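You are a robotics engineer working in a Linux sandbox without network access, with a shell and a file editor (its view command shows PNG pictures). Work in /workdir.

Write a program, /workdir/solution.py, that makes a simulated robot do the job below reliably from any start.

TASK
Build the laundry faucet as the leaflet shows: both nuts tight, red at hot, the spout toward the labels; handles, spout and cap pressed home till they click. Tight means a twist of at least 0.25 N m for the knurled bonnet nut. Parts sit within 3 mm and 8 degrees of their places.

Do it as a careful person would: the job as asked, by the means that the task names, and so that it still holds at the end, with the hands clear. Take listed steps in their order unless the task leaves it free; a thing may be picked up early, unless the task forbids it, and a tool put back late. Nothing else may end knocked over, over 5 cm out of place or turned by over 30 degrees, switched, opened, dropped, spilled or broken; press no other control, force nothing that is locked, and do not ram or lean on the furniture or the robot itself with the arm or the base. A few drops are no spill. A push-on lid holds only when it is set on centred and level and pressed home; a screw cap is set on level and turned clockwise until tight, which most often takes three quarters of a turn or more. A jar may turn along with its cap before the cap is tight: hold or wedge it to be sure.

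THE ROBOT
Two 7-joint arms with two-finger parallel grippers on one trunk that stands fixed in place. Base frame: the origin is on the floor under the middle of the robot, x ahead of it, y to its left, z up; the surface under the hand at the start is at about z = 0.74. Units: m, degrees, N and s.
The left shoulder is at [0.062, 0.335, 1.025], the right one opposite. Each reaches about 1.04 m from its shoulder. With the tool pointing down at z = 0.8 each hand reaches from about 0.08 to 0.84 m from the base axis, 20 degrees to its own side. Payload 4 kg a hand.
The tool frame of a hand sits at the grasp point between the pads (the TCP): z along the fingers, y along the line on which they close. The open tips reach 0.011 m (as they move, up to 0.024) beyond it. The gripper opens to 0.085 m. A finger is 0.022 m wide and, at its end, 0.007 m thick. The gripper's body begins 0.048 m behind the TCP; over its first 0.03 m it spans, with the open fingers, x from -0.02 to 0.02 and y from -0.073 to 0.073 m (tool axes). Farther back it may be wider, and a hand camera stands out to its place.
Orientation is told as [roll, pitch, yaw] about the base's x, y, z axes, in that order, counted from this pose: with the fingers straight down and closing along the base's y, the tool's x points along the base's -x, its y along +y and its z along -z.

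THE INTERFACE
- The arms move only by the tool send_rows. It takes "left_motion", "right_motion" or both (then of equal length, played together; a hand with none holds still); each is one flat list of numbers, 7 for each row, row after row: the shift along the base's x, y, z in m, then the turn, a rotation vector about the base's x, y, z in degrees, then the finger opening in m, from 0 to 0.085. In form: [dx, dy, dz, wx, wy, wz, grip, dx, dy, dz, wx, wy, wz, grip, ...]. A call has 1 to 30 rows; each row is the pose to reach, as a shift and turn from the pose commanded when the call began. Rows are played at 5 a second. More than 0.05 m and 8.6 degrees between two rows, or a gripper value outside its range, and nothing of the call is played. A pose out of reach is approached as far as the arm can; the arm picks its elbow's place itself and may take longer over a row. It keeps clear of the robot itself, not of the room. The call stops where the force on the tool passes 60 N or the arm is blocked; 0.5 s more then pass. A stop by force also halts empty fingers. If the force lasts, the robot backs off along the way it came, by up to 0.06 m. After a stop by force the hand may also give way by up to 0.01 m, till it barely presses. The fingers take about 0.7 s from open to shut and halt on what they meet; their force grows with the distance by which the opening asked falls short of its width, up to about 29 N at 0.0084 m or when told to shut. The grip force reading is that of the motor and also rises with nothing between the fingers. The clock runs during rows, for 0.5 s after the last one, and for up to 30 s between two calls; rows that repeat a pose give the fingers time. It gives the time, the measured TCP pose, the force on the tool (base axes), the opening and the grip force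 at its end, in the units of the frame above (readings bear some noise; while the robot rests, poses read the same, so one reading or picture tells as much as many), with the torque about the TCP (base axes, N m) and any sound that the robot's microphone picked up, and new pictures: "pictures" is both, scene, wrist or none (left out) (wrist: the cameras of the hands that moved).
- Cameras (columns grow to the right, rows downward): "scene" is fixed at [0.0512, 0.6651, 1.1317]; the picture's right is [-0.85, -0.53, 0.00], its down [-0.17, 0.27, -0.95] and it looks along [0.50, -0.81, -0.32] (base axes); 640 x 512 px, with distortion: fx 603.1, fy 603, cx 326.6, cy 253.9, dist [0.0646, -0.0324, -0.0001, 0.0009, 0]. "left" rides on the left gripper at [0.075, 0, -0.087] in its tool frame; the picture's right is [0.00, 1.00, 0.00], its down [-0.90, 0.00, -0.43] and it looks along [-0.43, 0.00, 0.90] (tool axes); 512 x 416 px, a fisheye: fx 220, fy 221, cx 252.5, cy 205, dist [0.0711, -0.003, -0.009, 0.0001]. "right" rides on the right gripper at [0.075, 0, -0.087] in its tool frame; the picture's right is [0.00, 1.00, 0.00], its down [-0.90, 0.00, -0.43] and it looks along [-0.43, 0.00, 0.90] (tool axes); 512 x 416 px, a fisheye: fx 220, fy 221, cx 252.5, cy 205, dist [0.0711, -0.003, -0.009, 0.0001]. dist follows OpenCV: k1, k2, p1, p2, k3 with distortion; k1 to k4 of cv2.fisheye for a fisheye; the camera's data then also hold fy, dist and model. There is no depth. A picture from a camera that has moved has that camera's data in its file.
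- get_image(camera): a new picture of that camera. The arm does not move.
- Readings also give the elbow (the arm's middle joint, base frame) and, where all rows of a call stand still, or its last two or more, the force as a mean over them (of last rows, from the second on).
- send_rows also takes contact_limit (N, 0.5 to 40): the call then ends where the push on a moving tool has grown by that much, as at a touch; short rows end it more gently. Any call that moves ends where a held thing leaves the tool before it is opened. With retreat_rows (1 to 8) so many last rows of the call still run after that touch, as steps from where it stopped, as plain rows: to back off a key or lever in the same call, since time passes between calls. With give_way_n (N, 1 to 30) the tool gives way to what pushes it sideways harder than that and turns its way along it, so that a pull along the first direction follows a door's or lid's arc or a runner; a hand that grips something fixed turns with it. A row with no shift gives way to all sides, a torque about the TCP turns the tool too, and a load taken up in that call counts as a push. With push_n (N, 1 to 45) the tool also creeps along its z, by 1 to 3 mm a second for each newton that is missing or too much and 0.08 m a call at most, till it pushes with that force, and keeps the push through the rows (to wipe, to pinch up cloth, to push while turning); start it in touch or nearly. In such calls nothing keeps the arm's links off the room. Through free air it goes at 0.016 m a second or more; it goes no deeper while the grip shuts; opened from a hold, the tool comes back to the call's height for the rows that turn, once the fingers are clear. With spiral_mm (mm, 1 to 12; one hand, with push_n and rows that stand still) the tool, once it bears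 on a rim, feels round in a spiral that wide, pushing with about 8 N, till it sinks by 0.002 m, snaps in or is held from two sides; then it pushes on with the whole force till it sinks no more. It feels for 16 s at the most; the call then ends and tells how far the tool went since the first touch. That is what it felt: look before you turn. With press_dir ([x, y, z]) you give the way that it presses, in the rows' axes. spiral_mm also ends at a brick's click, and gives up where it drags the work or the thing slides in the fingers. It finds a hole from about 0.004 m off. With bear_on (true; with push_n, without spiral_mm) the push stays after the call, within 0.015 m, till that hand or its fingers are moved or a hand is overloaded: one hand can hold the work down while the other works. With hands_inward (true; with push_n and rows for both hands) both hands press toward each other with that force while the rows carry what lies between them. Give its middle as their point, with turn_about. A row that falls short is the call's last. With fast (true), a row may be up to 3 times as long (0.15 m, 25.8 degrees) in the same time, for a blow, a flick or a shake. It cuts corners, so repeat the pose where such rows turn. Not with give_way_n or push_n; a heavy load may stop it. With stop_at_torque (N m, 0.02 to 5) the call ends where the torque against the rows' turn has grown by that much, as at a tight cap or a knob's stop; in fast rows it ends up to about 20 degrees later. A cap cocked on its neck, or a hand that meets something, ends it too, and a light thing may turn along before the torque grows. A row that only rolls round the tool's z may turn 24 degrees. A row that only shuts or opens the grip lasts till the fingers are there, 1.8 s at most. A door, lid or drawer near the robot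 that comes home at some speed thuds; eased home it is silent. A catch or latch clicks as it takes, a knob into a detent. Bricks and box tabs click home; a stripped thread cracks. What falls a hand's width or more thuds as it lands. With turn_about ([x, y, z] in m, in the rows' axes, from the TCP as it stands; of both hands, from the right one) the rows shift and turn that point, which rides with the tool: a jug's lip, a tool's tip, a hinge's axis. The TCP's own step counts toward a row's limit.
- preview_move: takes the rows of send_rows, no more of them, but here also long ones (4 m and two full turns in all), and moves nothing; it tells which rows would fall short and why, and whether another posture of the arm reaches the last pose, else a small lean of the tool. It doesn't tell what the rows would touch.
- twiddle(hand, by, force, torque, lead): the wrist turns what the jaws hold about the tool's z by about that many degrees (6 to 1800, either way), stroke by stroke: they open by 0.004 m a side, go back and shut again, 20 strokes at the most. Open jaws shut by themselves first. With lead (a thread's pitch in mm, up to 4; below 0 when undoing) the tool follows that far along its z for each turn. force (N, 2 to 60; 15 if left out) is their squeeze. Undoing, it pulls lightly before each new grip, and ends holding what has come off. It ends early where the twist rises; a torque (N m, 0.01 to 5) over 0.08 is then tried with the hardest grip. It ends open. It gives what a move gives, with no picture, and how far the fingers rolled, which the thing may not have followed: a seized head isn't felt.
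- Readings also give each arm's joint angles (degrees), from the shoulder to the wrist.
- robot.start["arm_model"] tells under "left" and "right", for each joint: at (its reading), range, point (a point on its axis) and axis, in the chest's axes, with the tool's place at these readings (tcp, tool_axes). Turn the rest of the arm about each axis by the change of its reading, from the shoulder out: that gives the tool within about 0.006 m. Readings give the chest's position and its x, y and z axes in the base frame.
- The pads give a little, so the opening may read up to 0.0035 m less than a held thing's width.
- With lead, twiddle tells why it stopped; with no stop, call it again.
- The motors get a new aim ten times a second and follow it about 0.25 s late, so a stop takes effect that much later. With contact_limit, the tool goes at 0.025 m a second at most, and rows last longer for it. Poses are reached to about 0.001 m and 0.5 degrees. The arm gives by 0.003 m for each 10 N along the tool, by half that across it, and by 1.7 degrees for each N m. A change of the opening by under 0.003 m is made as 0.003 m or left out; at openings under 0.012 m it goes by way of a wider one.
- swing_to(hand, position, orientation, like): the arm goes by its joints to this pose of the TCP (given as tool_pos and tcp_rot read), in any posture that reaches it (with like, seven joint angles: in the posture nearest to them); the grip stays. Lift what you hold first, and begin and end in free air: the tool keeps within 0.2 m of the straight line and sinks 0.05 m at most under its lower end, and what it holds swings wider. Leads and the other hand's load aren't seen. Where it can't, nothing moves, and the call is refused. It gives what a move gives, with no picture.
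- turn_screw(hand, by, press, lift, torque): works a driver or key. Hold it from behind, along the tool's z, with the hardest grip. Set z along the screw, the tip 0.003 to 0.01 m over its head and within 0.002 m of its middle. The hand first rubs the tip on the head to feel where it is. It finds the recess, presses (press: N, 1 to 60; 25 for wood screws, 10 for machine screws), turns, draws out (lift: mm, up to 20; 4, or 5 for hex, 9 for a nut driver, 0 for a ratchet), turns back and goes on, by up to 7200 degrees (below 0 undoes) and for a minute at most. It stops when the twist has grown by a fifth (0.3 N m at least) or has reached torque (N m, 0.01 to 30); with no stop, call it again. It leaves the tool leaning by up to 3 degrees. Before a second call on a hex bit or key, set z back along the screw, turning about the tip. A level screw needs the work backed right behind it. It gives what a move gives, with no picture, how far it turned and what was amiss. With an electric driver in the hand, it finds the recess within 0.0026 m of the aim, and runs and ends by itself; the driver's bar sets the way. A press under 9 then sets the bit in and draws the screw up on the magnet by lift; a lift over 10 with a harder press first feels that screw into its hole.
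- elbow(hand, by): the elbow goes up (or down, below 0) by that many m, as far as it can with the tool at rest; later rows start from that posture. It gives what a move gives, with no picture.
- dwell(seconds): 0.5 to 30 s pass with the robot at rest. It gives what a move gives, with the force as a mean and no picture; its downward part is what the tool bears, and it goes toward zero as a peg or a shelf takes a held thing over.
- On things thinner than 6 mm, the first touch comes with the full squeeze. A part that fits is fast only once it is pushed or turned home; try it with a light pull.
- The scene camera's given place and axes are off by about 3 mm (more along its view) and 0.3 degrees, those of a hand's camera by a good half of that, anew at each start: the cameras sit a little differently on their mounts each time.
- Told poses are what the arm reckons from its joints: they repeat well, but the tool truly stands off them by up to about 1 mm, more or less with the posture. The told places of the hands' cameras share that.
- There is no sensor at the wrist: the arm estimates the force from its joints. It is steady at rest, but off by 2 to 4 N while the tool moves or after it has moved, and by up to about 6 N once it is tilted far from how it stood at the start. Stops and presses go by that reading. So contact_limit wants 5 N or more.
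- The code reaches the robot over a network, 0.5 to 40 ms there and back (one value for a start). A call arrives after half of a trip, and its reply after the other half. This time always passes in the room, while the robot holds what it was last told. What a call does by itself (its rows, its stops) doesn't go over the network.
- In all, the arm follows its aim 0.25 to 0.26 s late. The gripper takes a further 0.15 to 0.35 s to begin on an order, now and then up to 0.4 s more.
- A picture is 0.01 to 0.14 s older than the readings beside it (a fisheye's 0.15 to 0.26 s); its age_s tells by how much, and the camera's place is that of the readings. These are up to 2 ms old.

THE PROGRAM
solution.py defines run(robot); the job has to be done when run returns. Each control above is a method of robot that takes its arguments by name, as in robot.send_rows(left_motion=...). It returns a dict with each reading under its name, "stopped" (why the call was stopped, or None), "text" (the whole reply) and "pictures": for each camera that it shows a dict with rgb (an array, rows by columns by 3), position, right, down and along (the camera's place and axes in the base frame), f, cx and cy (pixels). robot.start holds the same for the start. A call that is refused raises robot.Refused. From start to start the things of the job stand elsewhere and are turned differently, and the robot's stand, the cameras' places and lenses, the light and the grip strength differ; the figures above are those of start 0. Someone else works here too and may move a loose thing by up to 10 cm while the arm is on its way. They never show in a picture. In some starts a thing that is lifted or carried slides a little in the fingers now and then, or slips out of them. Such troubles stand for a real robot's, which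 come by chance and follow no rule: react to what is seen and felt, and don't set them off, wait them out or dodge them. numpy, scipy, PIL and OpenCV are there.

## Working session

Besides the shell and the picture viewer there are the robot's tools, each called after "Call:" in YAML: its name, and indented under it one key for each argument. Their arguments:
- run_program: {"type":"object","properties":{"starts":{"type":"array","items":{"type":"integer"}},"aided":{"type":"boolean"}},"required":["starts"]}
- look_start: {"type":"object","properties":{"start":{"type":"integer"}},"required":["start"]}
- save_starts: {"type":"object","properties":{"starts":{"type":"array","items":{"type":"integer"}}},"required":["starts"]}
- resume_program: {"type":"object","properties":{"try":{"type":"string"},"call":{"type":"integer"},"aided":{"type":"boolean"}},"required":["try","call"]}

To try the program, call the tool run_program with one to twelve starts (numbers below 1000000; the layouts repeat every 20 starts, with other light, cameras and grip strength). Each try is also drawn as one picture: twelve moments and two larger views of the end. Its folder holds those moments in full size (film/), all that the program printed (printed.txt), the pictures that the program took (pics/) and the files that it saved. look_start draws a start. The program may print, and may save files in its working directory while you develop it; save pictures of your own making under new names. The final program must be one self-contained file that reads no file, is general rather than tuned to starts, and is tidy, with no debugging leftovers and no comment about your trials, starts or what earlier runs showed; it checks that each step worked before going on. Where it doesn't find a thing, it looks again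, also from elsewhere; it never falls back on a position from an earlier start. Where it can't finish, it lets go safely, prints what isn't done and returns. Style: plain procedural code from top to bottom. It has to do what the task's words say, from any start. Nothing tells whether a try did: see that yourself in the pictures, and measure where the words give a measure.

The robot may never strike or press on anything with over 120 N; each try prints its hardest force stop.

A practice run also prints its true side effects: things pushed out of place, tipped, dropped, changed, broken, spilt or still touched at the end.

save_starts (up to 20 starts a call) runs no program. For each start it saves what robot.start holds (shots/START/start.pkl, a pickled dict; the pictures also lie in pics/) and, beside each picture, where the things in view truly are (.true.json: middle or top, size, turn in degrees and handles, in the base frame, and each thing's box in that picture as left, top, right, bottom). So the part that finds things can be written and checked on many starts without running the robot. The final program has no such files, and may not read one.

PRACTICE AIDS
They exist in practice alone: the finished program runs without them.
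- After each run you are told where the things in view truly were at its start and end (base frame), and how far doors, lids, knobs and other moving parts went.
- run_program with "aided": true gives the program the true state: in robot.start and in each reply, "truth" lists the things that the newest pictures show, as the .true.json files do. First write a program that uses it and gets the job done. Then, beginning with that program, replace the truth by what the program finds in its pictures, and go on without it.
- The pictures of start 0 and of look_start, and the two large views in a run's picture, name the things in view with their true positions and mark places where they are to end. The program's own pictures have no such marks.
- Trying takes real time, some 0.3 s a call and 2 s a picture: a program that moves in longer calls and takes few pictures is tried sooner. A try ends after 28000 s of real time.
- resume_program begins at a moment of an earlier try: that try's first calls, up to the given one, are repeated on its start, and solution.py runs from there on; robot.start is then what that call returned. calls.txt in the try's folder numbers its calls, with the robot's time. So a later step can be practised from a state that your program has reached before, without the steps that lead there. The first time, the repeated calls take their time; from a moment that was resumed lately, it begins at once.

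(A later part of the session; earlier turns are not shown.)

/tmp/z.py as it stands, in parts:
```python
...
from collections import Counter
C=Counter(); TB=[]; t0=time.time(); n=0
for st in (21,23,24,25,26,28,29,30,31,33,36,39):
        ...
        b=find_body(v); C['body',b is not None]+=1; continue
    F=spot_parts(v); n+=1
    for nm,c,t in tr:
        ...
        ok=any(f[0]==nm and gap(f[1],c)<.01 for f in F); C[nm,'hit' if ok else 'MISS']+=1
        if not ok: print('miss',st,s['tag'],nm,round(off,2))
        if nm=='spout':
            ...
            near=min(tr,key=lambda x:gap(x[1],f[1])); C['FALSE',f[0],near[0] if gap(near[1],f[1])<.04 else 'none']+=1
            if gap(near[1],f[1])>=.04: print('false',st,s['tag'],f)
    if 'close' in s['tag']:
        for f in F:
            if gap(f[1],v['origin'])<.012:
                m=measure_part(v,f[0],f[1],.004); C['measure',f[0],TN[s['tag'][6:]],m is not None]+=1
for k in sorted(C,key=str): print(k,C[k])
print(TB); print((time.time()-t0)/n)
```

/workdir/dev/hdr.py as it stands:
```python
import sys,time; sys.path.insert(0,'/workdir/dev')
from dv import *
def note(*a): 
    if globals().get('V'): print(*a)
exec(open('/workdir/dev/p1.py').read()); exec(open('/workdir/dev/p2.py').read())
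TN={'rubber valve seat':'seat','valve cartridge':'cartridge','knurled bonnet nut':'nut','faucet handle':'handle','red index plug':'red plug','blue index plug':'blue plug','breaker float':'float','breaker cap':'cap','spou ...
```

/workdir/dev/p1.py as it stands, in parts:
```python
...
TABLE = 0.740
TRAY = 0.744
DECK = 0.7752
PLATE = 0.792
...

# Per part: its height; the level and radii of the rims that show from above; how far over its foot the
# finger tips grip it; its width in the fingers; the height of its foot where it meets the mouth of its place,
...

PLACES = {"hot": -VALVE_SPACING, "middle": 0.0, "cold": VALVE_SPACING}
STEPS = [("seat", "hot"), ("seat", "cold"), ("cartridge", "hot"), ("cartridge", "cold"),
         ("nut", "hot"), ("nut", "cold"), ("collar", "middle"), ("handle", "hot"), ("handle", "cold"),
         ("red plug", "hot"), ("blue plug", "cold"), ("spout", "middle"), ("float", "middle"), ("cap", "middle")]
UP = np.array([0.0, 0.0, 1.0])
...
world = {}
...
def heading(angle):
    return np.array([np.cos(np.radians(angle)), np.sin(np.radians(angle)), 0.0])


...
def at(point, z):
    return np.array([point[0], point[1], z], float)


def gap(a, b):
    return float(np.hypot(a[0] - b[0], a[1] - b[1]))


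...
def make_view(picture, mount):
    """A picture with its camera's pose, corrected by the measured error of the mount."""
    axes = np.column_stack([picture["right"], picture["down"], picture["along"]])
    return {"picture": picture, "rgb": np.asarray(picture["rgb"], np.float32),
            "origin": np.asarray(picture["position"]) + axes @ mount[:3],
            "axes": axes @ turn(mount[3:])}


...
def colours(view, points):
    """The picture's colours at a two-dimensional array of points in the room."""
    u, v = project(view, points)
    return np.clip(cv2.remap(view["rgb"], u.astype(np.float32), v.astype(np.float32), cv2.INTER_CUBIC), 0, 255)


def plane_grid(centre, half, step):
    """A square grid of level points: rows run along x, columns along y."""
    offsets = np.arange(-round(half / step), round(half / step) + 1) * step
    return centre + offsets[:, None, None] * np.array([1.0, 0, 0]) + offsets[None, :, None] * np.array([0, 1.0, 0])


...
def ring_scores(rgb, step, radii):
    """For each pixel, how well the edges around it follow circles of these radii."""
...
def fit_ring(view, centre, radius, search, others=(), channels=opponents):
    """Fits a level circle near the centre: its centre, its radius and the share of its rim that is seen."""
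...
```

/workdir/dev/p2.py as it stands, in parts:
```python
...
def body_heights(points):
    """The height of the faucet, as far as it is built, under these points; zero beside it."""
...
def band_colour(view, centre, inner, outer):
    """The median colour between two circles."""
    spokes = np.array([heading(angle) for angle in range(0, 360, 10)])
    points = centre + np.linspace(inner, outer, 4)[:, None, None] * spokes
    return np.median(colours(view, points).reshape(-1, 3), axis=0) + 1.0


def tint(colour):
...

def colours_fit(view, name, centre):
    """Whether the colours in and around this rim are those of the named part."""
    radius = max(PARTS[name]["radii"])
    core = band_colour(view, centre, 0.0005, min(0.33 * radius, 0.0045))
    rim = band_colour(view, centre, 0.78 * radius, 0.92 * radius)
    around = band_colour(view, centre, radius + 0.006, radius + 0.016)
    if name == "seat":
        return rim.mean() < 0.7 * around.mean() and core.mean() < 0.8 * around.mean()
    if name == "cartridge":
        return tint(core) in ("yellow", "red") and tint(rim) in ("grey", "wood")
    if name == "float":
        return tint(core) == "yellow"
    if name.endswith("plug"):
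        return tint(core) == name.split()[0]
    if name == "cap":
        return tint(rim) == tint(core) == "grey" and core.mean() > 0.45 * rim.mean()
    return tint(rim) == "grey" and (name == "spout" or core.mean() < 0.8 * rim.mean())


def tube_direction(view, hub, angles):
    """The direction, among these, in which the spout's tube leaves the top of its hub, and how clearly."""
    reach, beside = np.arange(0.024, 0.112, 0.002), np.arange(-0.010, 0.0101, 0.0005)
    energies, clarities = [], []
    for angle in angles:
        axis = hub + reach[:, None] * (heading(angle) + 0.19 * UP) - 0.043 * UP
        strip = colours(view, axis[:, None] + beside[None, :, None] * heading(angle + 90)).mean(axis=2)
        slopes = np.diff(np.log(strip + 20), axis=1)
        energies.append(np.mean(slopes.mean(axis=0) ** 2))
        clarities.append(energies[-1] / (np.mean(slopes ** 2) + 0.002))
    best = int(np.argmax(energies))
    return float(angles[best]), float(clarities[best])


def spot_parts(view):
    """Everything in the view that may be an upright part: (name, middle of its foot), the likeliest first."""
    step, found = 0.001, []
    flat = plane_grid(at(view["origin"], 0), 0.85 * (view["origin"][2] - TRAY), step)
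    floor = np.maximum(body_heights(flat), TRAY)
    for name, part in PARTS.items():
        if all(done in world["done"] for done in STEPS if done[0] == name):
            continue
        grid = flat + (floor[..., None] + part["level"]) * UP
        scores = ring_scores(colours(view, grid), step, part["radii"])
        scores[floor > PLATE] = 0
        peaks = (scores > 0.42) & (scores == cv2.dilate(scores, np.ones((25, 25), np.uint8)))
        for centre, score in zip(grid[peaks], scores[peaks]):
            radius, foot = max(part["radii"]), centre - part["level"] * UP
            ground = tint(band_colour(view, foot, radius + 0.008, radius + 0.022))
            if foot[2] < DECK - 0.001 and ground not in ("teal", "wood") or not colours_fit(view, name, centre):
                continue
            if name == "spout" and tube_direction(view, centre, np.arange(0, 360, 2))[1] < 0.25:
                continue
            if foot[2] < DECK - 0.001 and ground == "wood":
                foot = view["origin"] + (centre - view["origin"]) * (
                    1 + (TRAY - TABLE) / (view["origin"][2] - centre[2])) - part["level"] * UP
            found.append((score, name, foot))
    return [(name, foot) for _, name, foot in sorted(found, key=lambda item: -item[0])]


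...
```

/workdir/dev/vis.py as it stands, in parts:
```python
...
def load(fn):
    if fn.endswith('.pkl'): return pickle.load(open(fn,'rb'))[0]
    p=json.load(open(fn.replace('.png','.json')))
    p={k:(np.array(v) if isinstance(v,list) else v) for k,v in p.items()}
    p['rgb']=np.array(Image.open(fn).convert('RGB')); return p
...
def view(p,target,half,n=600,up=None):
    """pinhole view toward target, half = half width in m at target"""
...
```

```bash
cd /workdir/dev; python3 - <<'E'
s=open('p1.py').read()
old=s[s.index("# Per part:"):s.index("PLACES =")]
new='''# Per part: its hand and height; the level and radii of the rims that show from above; how far over its foot
# the finger tips grip it, and its width there; the height of its foot at the mouth of its place, at the lowest
# that the hand lowers it, and when home; the radius and height of the rim that marks its place; the force (N)
# with which it is pressed while held.
FIELDS = ("hand", "height", "level", "radii", "tips", "width", "mouth", "lowest", "home", "mark", "force")
PARTS = {name: dict(zip(FIELDS, row)) for name, row in {
    "seat": ("left", .009, .0085, (.00985,), .0035, .0192, .8125, .809, .792, (.01415, .812), 0),
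    "cartridge": ("left", .040, .015, (.00987,), .027, .008, .812, .797, .801, (.01415, .812), 0),
    "nut": ("left", .017, .016, (.01855, .007), .004, .0381, .820, .806, .804, (.01415, .812), 0),
    "collar": ("right", .0175, .017, (.01735, .0137), .007, .0348, .808, .788, .792, (.0128, .808), 0),
    "handle": ("left", .029, .029, (.0187, .0072), .010, .0381, .841, .824, .827, (.01855, .820), 16),
    "red plug": ("right", .016, .015, (.0093,), .0095, .0189, .856, .845, .849, (.00715, .856), 12),
    "blue plug": ("right", .016, .015, (.0093,), .0095, .0189, .856, .845, .849, (.00715, .856), 12),
    "spout": ("right", .084, .084, (.00715, .012), .0695, .024, .808, .790, .792, (.0128, .808), 32),
    "float": ("right", .023, .022, (.0069,), .015, .0139, .876, .8625, .862, (.00715, .876), 0),
    "cap": ("right", .032, .026, (.015,), .010, .0308, .876, .8595, .862, (.00715, .876), 16),
}.items()}
CLICKING = ("handle", "spout", "cap")

'''
s=s.replace(old,new); open('p1.py','w').write(s)
s=open('p2.py').read()
s=s[:s.index("def colours_fit")]+'''def colours_fit(view, name, centre):
    """Whether the colours in and around this rim are those of the named part."""
    radius = max(PARTS[name]["radii"])
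    core = band_colour(view, centre, 0.0005, min(0.33 * radius, 0.0045))
    rim = band_colour(view, centre, 0.78 * radius, 0.92 * radius)
    around = band_colour(view, centre, radius + 0.006, radius + 0.016)
    depth = core.mean() / rim.mean()
    if name == "seat":
        return rim.mean() < 0.7 * around.mean() and core.mean() < 0.8 * around.mean() and rim[0] > 0.8 * rim[1]
    if name == "cartridge":
        return tint(core) in ("yellow", "red") and tint(rim) in ("grey", "wood")
    if name == "float":
        return tint(core) == tint(rim) == "yellow"
    if name.endswith("plug"):
        return tint(core) == name.split()[0]
    low, high = {"nut": (0, 0.5), "handle": (0.35, 0.8), "collar": (0, 1.5), "spout": (0, 9), "cap": (0.5, 9)}[name]
    return tint(rim) == "grey" and low < depth < high


'''+s[s.index("def tube_direction"):s.index("def spot_parts")]+'''def spout_gap(points, foot, direction):
    """How far these points lie, seen from above, from the line of the spout's tube."""
    offsets, along = (points - foot)[..., :2], heading(direction)[:2]
    return np.linalg.norm(offsets - np.clip(offsets @ along, 0, 0.13)[..., None] * along, axis=-1)


def behind_spout(view, centre, spout):
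    """Whether the spout's hub or tube covers this point in the view."""
    shares = [(view["origin"][2] - spout["foot"][2] - level) / (view["origin"][2] - centre[2])
              for level in (0.04, 0.06, 0.08)]
    points = view["origin"] + np.outer(shares, centre - view["origin"])
    return spout_gap(points, spout["foot"], spout["tube"]).min() < 0.012


def spot_parts(view):
    """Everything in the view that may be an upright part: its name, the middle of its foot and a score."""
    step, found = 0.001, []
    flat = plane_grid(at(view["origin"], 0), 0.85 * (view["origin"][2] - TRAY), step)
    floor = np.maximum(body_heights(flat), TRAY)
    for name, part in PARTS.items():
        if all(done in world["done"] for done in STEPS if done[0] == name):
            continue
        grid = flat + (floor[..., None] + part["level"]) * UP
        scores = ring_scores(colours(view, grid), step, part["radii"])
        scores[floor > PLATE] = 0
        peaks = (scores > 0.42) & (scores == cv2.dilate(scores, np.ones((25, 25), np.uint8)))
        for centre, score in zip(grid[peaks], scores[peaks]):
            radius, foot = max(part["radii"]), centre - part["level"] * UP
            ground = tint(band_colour(view, foot, radius + 0.008, radius + 0.022))
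            on_body = foot[2] > DECK - 0.001
            if not (on_body or ground in ("teal", "wood")) or not colours_fit(view, name, centre):
                continue
            tube, clarity = tube_direction(view, centre, np.arange(0, 360, 2)) if name == "spout" else (0.0, 1.0)
            if ground == "wood" and not on_body:
                foot += (centre - view["origin"]) * (TRAY - TABLE) / (view["origin"][2] - centre[2])
            if clarity > 0.15:
                found.append({"name": name, "foot": foot, "tube": tube, "score": score + 0.2 * (ground == "teal")})
    spout = max((item for item in found if item["name"] == "spout"), key=lambda item: item["score"], default=None)
    return [item for item in found if item is spout or spout is None or item["name"] != "spout"
            and not behind_spout(view, item["foot"] + PARTS[item["name"]]["level"] * UP, spout)]


def measure_part(view, name, foot, search, least=0.55):
    """The exact middle of the foot of this part, standing near here, or None."""
    part = PARTS[name]
    centre, radius, share = fit_ring(view, foot + part["level"] * UP, part["radii"][0], search, part["radii"][1:])
    note("  measure", name, np.round(centre, 4), round((radius - part["radii"][0]) * 1e3, 2), round(share, 2), colours_fit(view, name, centre))  #dbg
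    if share > least and abs(radius - part["radii"][0]) < 0.00055 and colours_fit(view, name, centre):
        return centre - part["level"] * UP
    return None
'''
open('p2.py','w').write(s)
z=open('/tmp/z.py').read()
z=z.replace("F=spot_parts(v); n+=1","F=[(i['name'],i['foot'],round(i['score'],2)) for i in spot_parts(v)]; n+=1")
z=z.replace("C['measure',f[0],TN[s['tag'][6:]],m is not None]+=1","C['measure',f[0],TN[s['tag'][6:]],m is not None]+=1")
z=z.replace("if not ok: print","if ok: SC.setdefault((nm,s['tag'][:4]),[]).append([f[2] for f in F if f[0]==nm and gap(f[1],c)<.01][0])\n        if not ok: print")
z=z.replace("C=Counter();","SC={}; FS={}; C=Counter();").replace("            if gap(near[1],f[1])>=.04","            FS.setdefault(f[0],[]).append(f[2])\n            if gap(near[1],f[1])>=.04")
z+="\nprint({k:min(v) for k,v in SC.items()}); print({k:max(v) for k,v in FS.items()})\n"
z=z.replace("    if 'close' in s['tag']:\n","    if 'close' in s['tag']:\n        for nm in PARTS:\n            C['any',nm,TN[s['tag'][6:]]]+= measure_part(v,nm,at(v['origin'],TRAY),.008) is not None\n")
z=z.replace("for k in sorted(C,key=str): print(k,C[k])","print([(k,C[k]) for k in sorted(C,key=str) if C[k]])")
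open('/tmp/z.py','w').write(z)
E
time python3 /tmp/z.py 2>&1 | sed 's/np.float64//g; s/np.float32//g' | cut -c1-3500
```

```text
miss 21 close knurled bonnet nut handle 0.57
miss 21 close faucet handle nut 0.51
miss 21 close faucet handle handle 0.01
false 21 wide tray ('seat', array([ 0.4 , -0.45,  0.74]), (0.62))
miss 21 close breaker cap red plug 0.36
false 21 close breaker cap ('collar', array([ 0.4 , -0.47,  0.74]), (0.63))
false 21 close spout collar ('cap', array([ 0.38, -0.47,  0.74]), (0.66))
miss 23 close knurled bonnet nut handle 0.56
miss 23 close faucet handle nut 0.5
miss 23 close faucet handle handle 0.01
false 23 mid tray ('cap', array([ 0.51, -0.46,  0.74]), (0.74))
false 23 close breaker cap ('cap', array([ 0.52, -0.44,  0.74]), (0.63))
miss 24 wide tray handle 0.09
miss 24 mid tray nut 0.36
miss 24 close knurled bonnet nut handle 0.56
false 24 close blue index plug ('collar', array([ 0.36, -0.3 ,  0.74]), (0.68))
false 24 close spout collar ('cap', array([ 0.34, -0.3 ,  0.74]), (0.71))
miss 25 wide tray handle 0.22
miss 25 mid tray handle 0.28
miss 25 close knurled bonnet nut handle 0.56
miss 25 close faucet handle nut 0.51
false 25 close faucet handle ('cap', array([0.65, 0.21, 0.74]), (0.42))
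miss 25 wide tray float 0.4
false 25 close blue index plug ('collar', array([ 0.43, -0.33,  0.74]), (0.63))
false 25 close breaker float ('float', array([ 0.42, -0.33,  0.74]), (0.65))
false 25 close spout collar ('seat', array([ 0.4 , -0.35,  0.74]), (0.72))
false 26 mid tray ('cap', array([0.73, 0.15, 0.74]), (0.42))
miss 26 close knurled bonnet nut nut 0.58
miss 26 close knurled bonnet nut handle 0.57
false 26 close knurled bonnet nut ('spout', array([0.53, 0.29, 0.74]), (0.69))
miss 26 close faucet handle nut 0.51
false 26 close blue index plug ('collar', array([ 0.47, -0.41,  0.74]), (0.65))
miss 26 close swing spout spout 0.01
false 26 close spout collar ('spout', array([ 0.75, -0.22,  0.74]), (0.42))
false 26 close spout collar ('cap', array([ 0.45, -0.42,  0.74]), (0.66))
false 28 wide tray ('red plug', array([0.65, 0.16, 0.78]), (0.46))
miss 28 close knurled bonnet nut handle 0.56
miss 28 close faucet handle handle 0.01
false 28 close blue index plug ('collar', array([ 0.56, -0.32,  0.74]), (0.65))
false 28 close breaker cap ('collar', array([ 0.55, -0.33,  0.74]), (0.63))
miss 28 close breaker float collar 0.36
miss 29 wide tray handle 0.25
miss 29 close knurled bonnet nut handle 0.55
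miss 29 close faucet handle handle 0.01
false 29 close blue index plug ('collar', array([ 0.47, -0.37,  0.74]), (0.66))
false 29 close breaker cap ('collar', array([ 0.46, -0.37,  0.74]), (0.69))
miss 29 close breaker float collar 0.36
miss 30 close knurled bonnet nut handle 0.56
false 30 close blue index plug ('collar', array([ 0.44, -0.52,  0.74]), (0.65))
miss 31 close knurled bonnet nut handle 0.56
miss 31 close faucet handle nut 0.51
miss 31 close faucet handle handle 0.01
false 31 close blue index plug ('collar', array([ 0.59, -0.39,  0.74]), (0.67))
false 31 close breaker cap ('cap', array([ 0.58, -0.37,  0.74]), (0.63))
miss 33 close knurled bonnet nut handle 0.56
false 33 close knurled bonnet nut ('spout', array([0.65, 0.27, 0.74]), (0.66))
miss 33 close faucet handle nut 0.51
miss 33 close faucet handle handle 0.0
false 33 close blue index plug ('collar', array([ 0.57, -0.47,  0.74]), (0.68))
false 33 close breaker float ('cap', array([ 0.72, -0.47,  0.74]), (0.62))
miss 33 close swing spout spout 0.01
miss 36 close knurled bonnet nut handle 0.56
miss 36 close faucet handle nut 0.51
miss 36 close faucet handle handle 0.0
false 36 wide tray ('collar', array([ 0.51, -0.43,  0.74]), (0.63))
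false 36 wide tray ('cap', array([ 0.51, -0.42,  0.74]), (0.68))
false 36 close blue index plug ('collar', array([ 0.52, -0.44,  0.74]), (0.67))
false 39 close valve cartridge ('cap', array([0.34, 0.17, 0.74]), (0.69))
miss 39 close knurled bonnet nut handle 0.57
miss 39 close faucet handle nut 0.51
miss 39 close faucet handle handle 0.01
false 39 mid tray ('cap', array([ 0.44, -0.39,  0.74]), (0.68))
false 39 close blue index plug ('collar', array([ 0.45, -0.4 ,  0.74]), (0.66))
false 39 close blue index plug ('cap', array([ 0.32, -0.23,  0.74]), (0.62))
false 39 close breaker cap ('seat', array([ 0.44, -0.42,  0.74]), (0.63))
false 39 close breaker cap ('collar', array([ 0.44, -0.41,  0.74]), (0.65))
false 39 close breaker float ('float', array([ 0.43, -0.39,  0.74]), (0.69))
[(('FALSE', 'blue plug', 'blue plug'), 2), (('FALSE', 'blue plug', 'seat'), 1), (('FALSE', 'cap', 'collar'), 31), (('FALSE', 'cap', 'handle'), 16), (('FALSE', 'cap', 'none'), 13), (('FALSE', 'cap', 'nut'), 3), (('FALSE', 'cap', 'red plug'), 11), (('FALSE', 'cap', 'spout'), 3), (('FALSE', 'cartridge', 'float'), 48), (('FALSE', 'cartridge', 'seat'), 5), (('FALSE', 'collar', 'cap'), 60), (('FALSE', 'collar', 'none'), 15), (('FALSE', 'collar', 'nut'), 1), (('FALSE', 'collar', 'spout'), 4), (('FALSE', 'float', 'cartridge'), 66), (('FALSE', 'float', 'none'), 2), (('FALSE', 'handle', 'collar'), 15), (('FALSE', 'handle', 'nut'), 20), (('FALSE', 'handle', 'spout'), 2), (('FALSE', 'nut', 'collar'), 19), (('FALSE', 'nut', 'handle'), 46), (('FALSE', 'nut', 'spout'), 2), (('FALSE', 'red plug', 'none'), 1), (('FALSE', 'red plug', 'seat'), 5), (('FALSE', 'seat', 'cartridge'), 5), (('FALSE', 'seat', 'collar'), 9), (('FALSE', 'seat', 'none'), 3), (('FALSE', 'seat', 'seat'), 1), (('FALSE', 'spout', 'collar'), 2), (('FALSE',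 'spout', 'float'), 2), (('FALSE', 'spout', 'handle'), 10), (('FALSE', 'spout', 'none'), 3), (('any', 'blue plug', 'blue plug'), 12), (('any', 'cap', 'cap'), 12), (('any', 'cap', 'collar'), 1), (('any', 'cartridge', 'cartridge'), 12), (('any', 'collar', 'collar'), 12), (('any', 'collar', 'spout'), 1), (('any', 'float', 'cartridge'), 2), (('any', 'float', 'float'), 12), (('any', 'handle', 'handle'), 12), (('any', 'handle', 'spout'), 6), (('any', 'nut', 'nut'), 12), (('any', 'nut', 'spout'), 3), (('any', 'red plug', 'red plug'), 12), (('any', 'seat', 'seat'), 12), (('any', 'spout', 'spout'), 12), (('blue plug', 'hit'), 54), (('body', False), 3), (('body', True), 21), (('cap', 'hit'), 68), (('cartridge', 'hit'), 84), (('collar', 'MISS'), 2), (('collar', 'hit'), 38), (('float', 'MISS'), 1), (('float', 'hit'), 55), (('handle', 'MISS'), 24), (('handle', 'hit'), 28), (('measure', 'blue plug', 'blue plug', True), 12), (('measure', 'cap', 'cap', True), 12), (('measure', 'cap', 'collar', False), 12), (('measure', 'cap', 'nut', False), 2), (('measure', 'cartridge', 'cartridge', True), 12), (('measure', 'cartridge', 'float', False), 1), (('measure', 'collar', 'cap', False), 11), (('measure', 'collar', 'collar', True), 12), (('measure', 'collar', 'spout', False), 2), (('measure', 'float', 'cartridge', False), 5), (('measure', 'float', 'cartridge', True), 1), (('measure', 'float', 'float', True), 12), (('measure', 'handle', 'handle', True), 4), (('measure', 'handle', 'nut', False), 6), (('measure', 'handle', 'spout', False), 1), (('measure', 'handle', 'spout', True), 1), (('measure', 'nut', 'nut', True), 12), (('measure', 'nut', 'spout', False), 2), (('measure', 'red plug', 'red plug', True), 12), (('measure', 'seat', 'collar', False), 6), (('measure', 'seat', 'seat', True), 12), (('measure',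 'spout', 'handle', False), 8), (('measure', 'spout', 'spout', True), 10), (('nut', 'MISS'), 10), (('nut', 'hit'), 75), (('red plug', 'MISS'), 1), (('red plug', 'hit'), 51), (('seat', 'hit'), 64), (('spout', 'MISS'), 2), (('spout', 'hit'), 20)]
[('close swing', 0.0, 0.35), ('close swing', 0.5, 0.4), ('wide tray', -0.2, 0.3), ('mid tray', 0.5, 0.4), ('close swing', 1.2, 0.26), ('wide tray', 0.5, 0.32), ('mid tray', 0.0, 0.49), ('close swing', -0.2, 0.41), ('wide tray', 0.0, 0.38), ('wide tray', -0.2, 0.51), ('close swing', 0.5, 0.25), ('wide tray', 0.0, 0.56), ('mid tray', -0.2, 0.6), ('close swing', 0.5, 0.37), ('close swing', 0.8, 0.36), ('close swing', -0.5, 0.39), ('close swing', -0.5, 0.36), ('wide tray', 0.0, 0.49), ('mid tray', -0.5, 0.44), ('close swing', -0.2, 0.34)]
0.7306985684803554
{('seat', 'wide'): (0.9), ('cartridge', 'wide'): (0.69), ('nut', 'wide'): (0.75), ('handle', 'wide'): (0.77), ('cartridge', 'mid '): (0.73), ('nut', 'mid '): (0.84), ('handle', 'mid '): (0.85), ('seat', 'clos'): (0.93), ('cartridge', 'clos'): (0.73), ('nut', 'clos'): (0.86), ('red plug', 'wide'): (1.11), ('blue plug', 'wide'): (0.89), ('collar', 'wide'): (0.82), ('float', 'wide'): (1.1), ('cap', 'wide'): (0.72), ('collar', 'mid '): (0.92), ('float', 'mid '): (1.12), ('cap', 'mid '): (0.88), ('red plug', 'clos'): (1.14), ('blue plug', 'clos'): (1.09), ('cap', 'clos'): (0.87), ('float', 'clos'): (1.12), ('spout', 'clos'): (0.87), ('collar', 'clos'): (0.87), ('seat', 'mid '): (0.92), ('red plug', 'mid '): (1.13), ('blue plug', 'mid '): (1.03), ('handle', 'clos'): (0.99), ('spout', 'wide'): (0.75), ('spout', 'mid '): (0.71)}
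{'float': (1.02), 'nut': (0.94), 'handle': (0.93), 'seat': (0.86), 'spout': (0.94), 'cartridge': (1.09), 'collar': (0.74), 'cap': (1.03), 'blue plug': (0.97), 'red plug': (1.0)}
real	2m3.695s
user	2m4.910s
sys	0m2.287s
```

```bash
cd /workdir; python3 - <<'E'
import json,glob,numpy as np
R={}
for d in sorted(glob.glob('/workdir/shots/*')):
    T={}
    for f in glob.glob(d+'/**/*.true.json',recursive=True):
        j=json.load(open(f)); j=j if isinstance(j,list) else j.get('things',j)
        for t in j: T[t['name'],round(t['centre'][1],2)]=t
    b=[t for t in T.values() if t['name']=='faucet body']
    if not b: continue
    b=np.array(b[0]['centre'][:2])
    for t in T.values(): R.setdefault(t['name'],[]).append(np.r_[np.array(t.get('handles',[t['centre']])[0][:2])-b,t.get('handles',[t['centre']])[0][:2]])
for k,v in R.items(): v=np.array(v); print(k,len(v),v.min(0).round(2),v.max(0).round(2))
E
```

```text
faucet body 20 [ 0.    0.    0.39 -0.09] [0.   0.   0.62 0.09]
rubber valve seat 40 [-0.17  0.18  0.3   0.1 ] [-0.04  0.4   0.51  0.45]
valve cartridge 40 [-0.1   0.19  0.36  0.11] [0.02 0.4  0.57 0.44]
red index plug 20 [-0.18 -0.31  0.27 -0.37] [-0.03 -0.18  0.5  -0.16]
blue index plug 20 [-0.18 -0.37  0.28 -0.43] [-0.03 -0.24  0.5  -0.22]
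spout collar 20 [ 0.02 -0.31  0.48 -0.37] [ 0.18 -0.2   0.7  -0.16]
breaker float 20 [-0.05 -0.31  0.41 -0.38] [ 0.1  -0.2   0.63 -0.16]
knurled bonnet nut 40 [-0.03  0.2   0.43  0.11] [0.09 0.4  0.64 0.44]
faucet handle 40 [0.04 0.2  0.5  0.12] [0.16 0.39 0.72 0.43]
swing spout 20 [ 0.02 -0.44  0.48 -0.5 ] [ 0.17 -0.33  0.71 -0.28]
breaker cap 20 [-0.12 -0.33  0.34 -0.39] [ 0.03 -0.21  0.56 -0.18]
teal valve tray 11 [-0.06  0.27  0.4   0.2 ] [0.05 0.36 0.61 0.4 ]
teal spout tray 9 [-0.03 -0.32  0.45 -0.4 ] [ 0.07 -0.26  0.59 -0.26]
```

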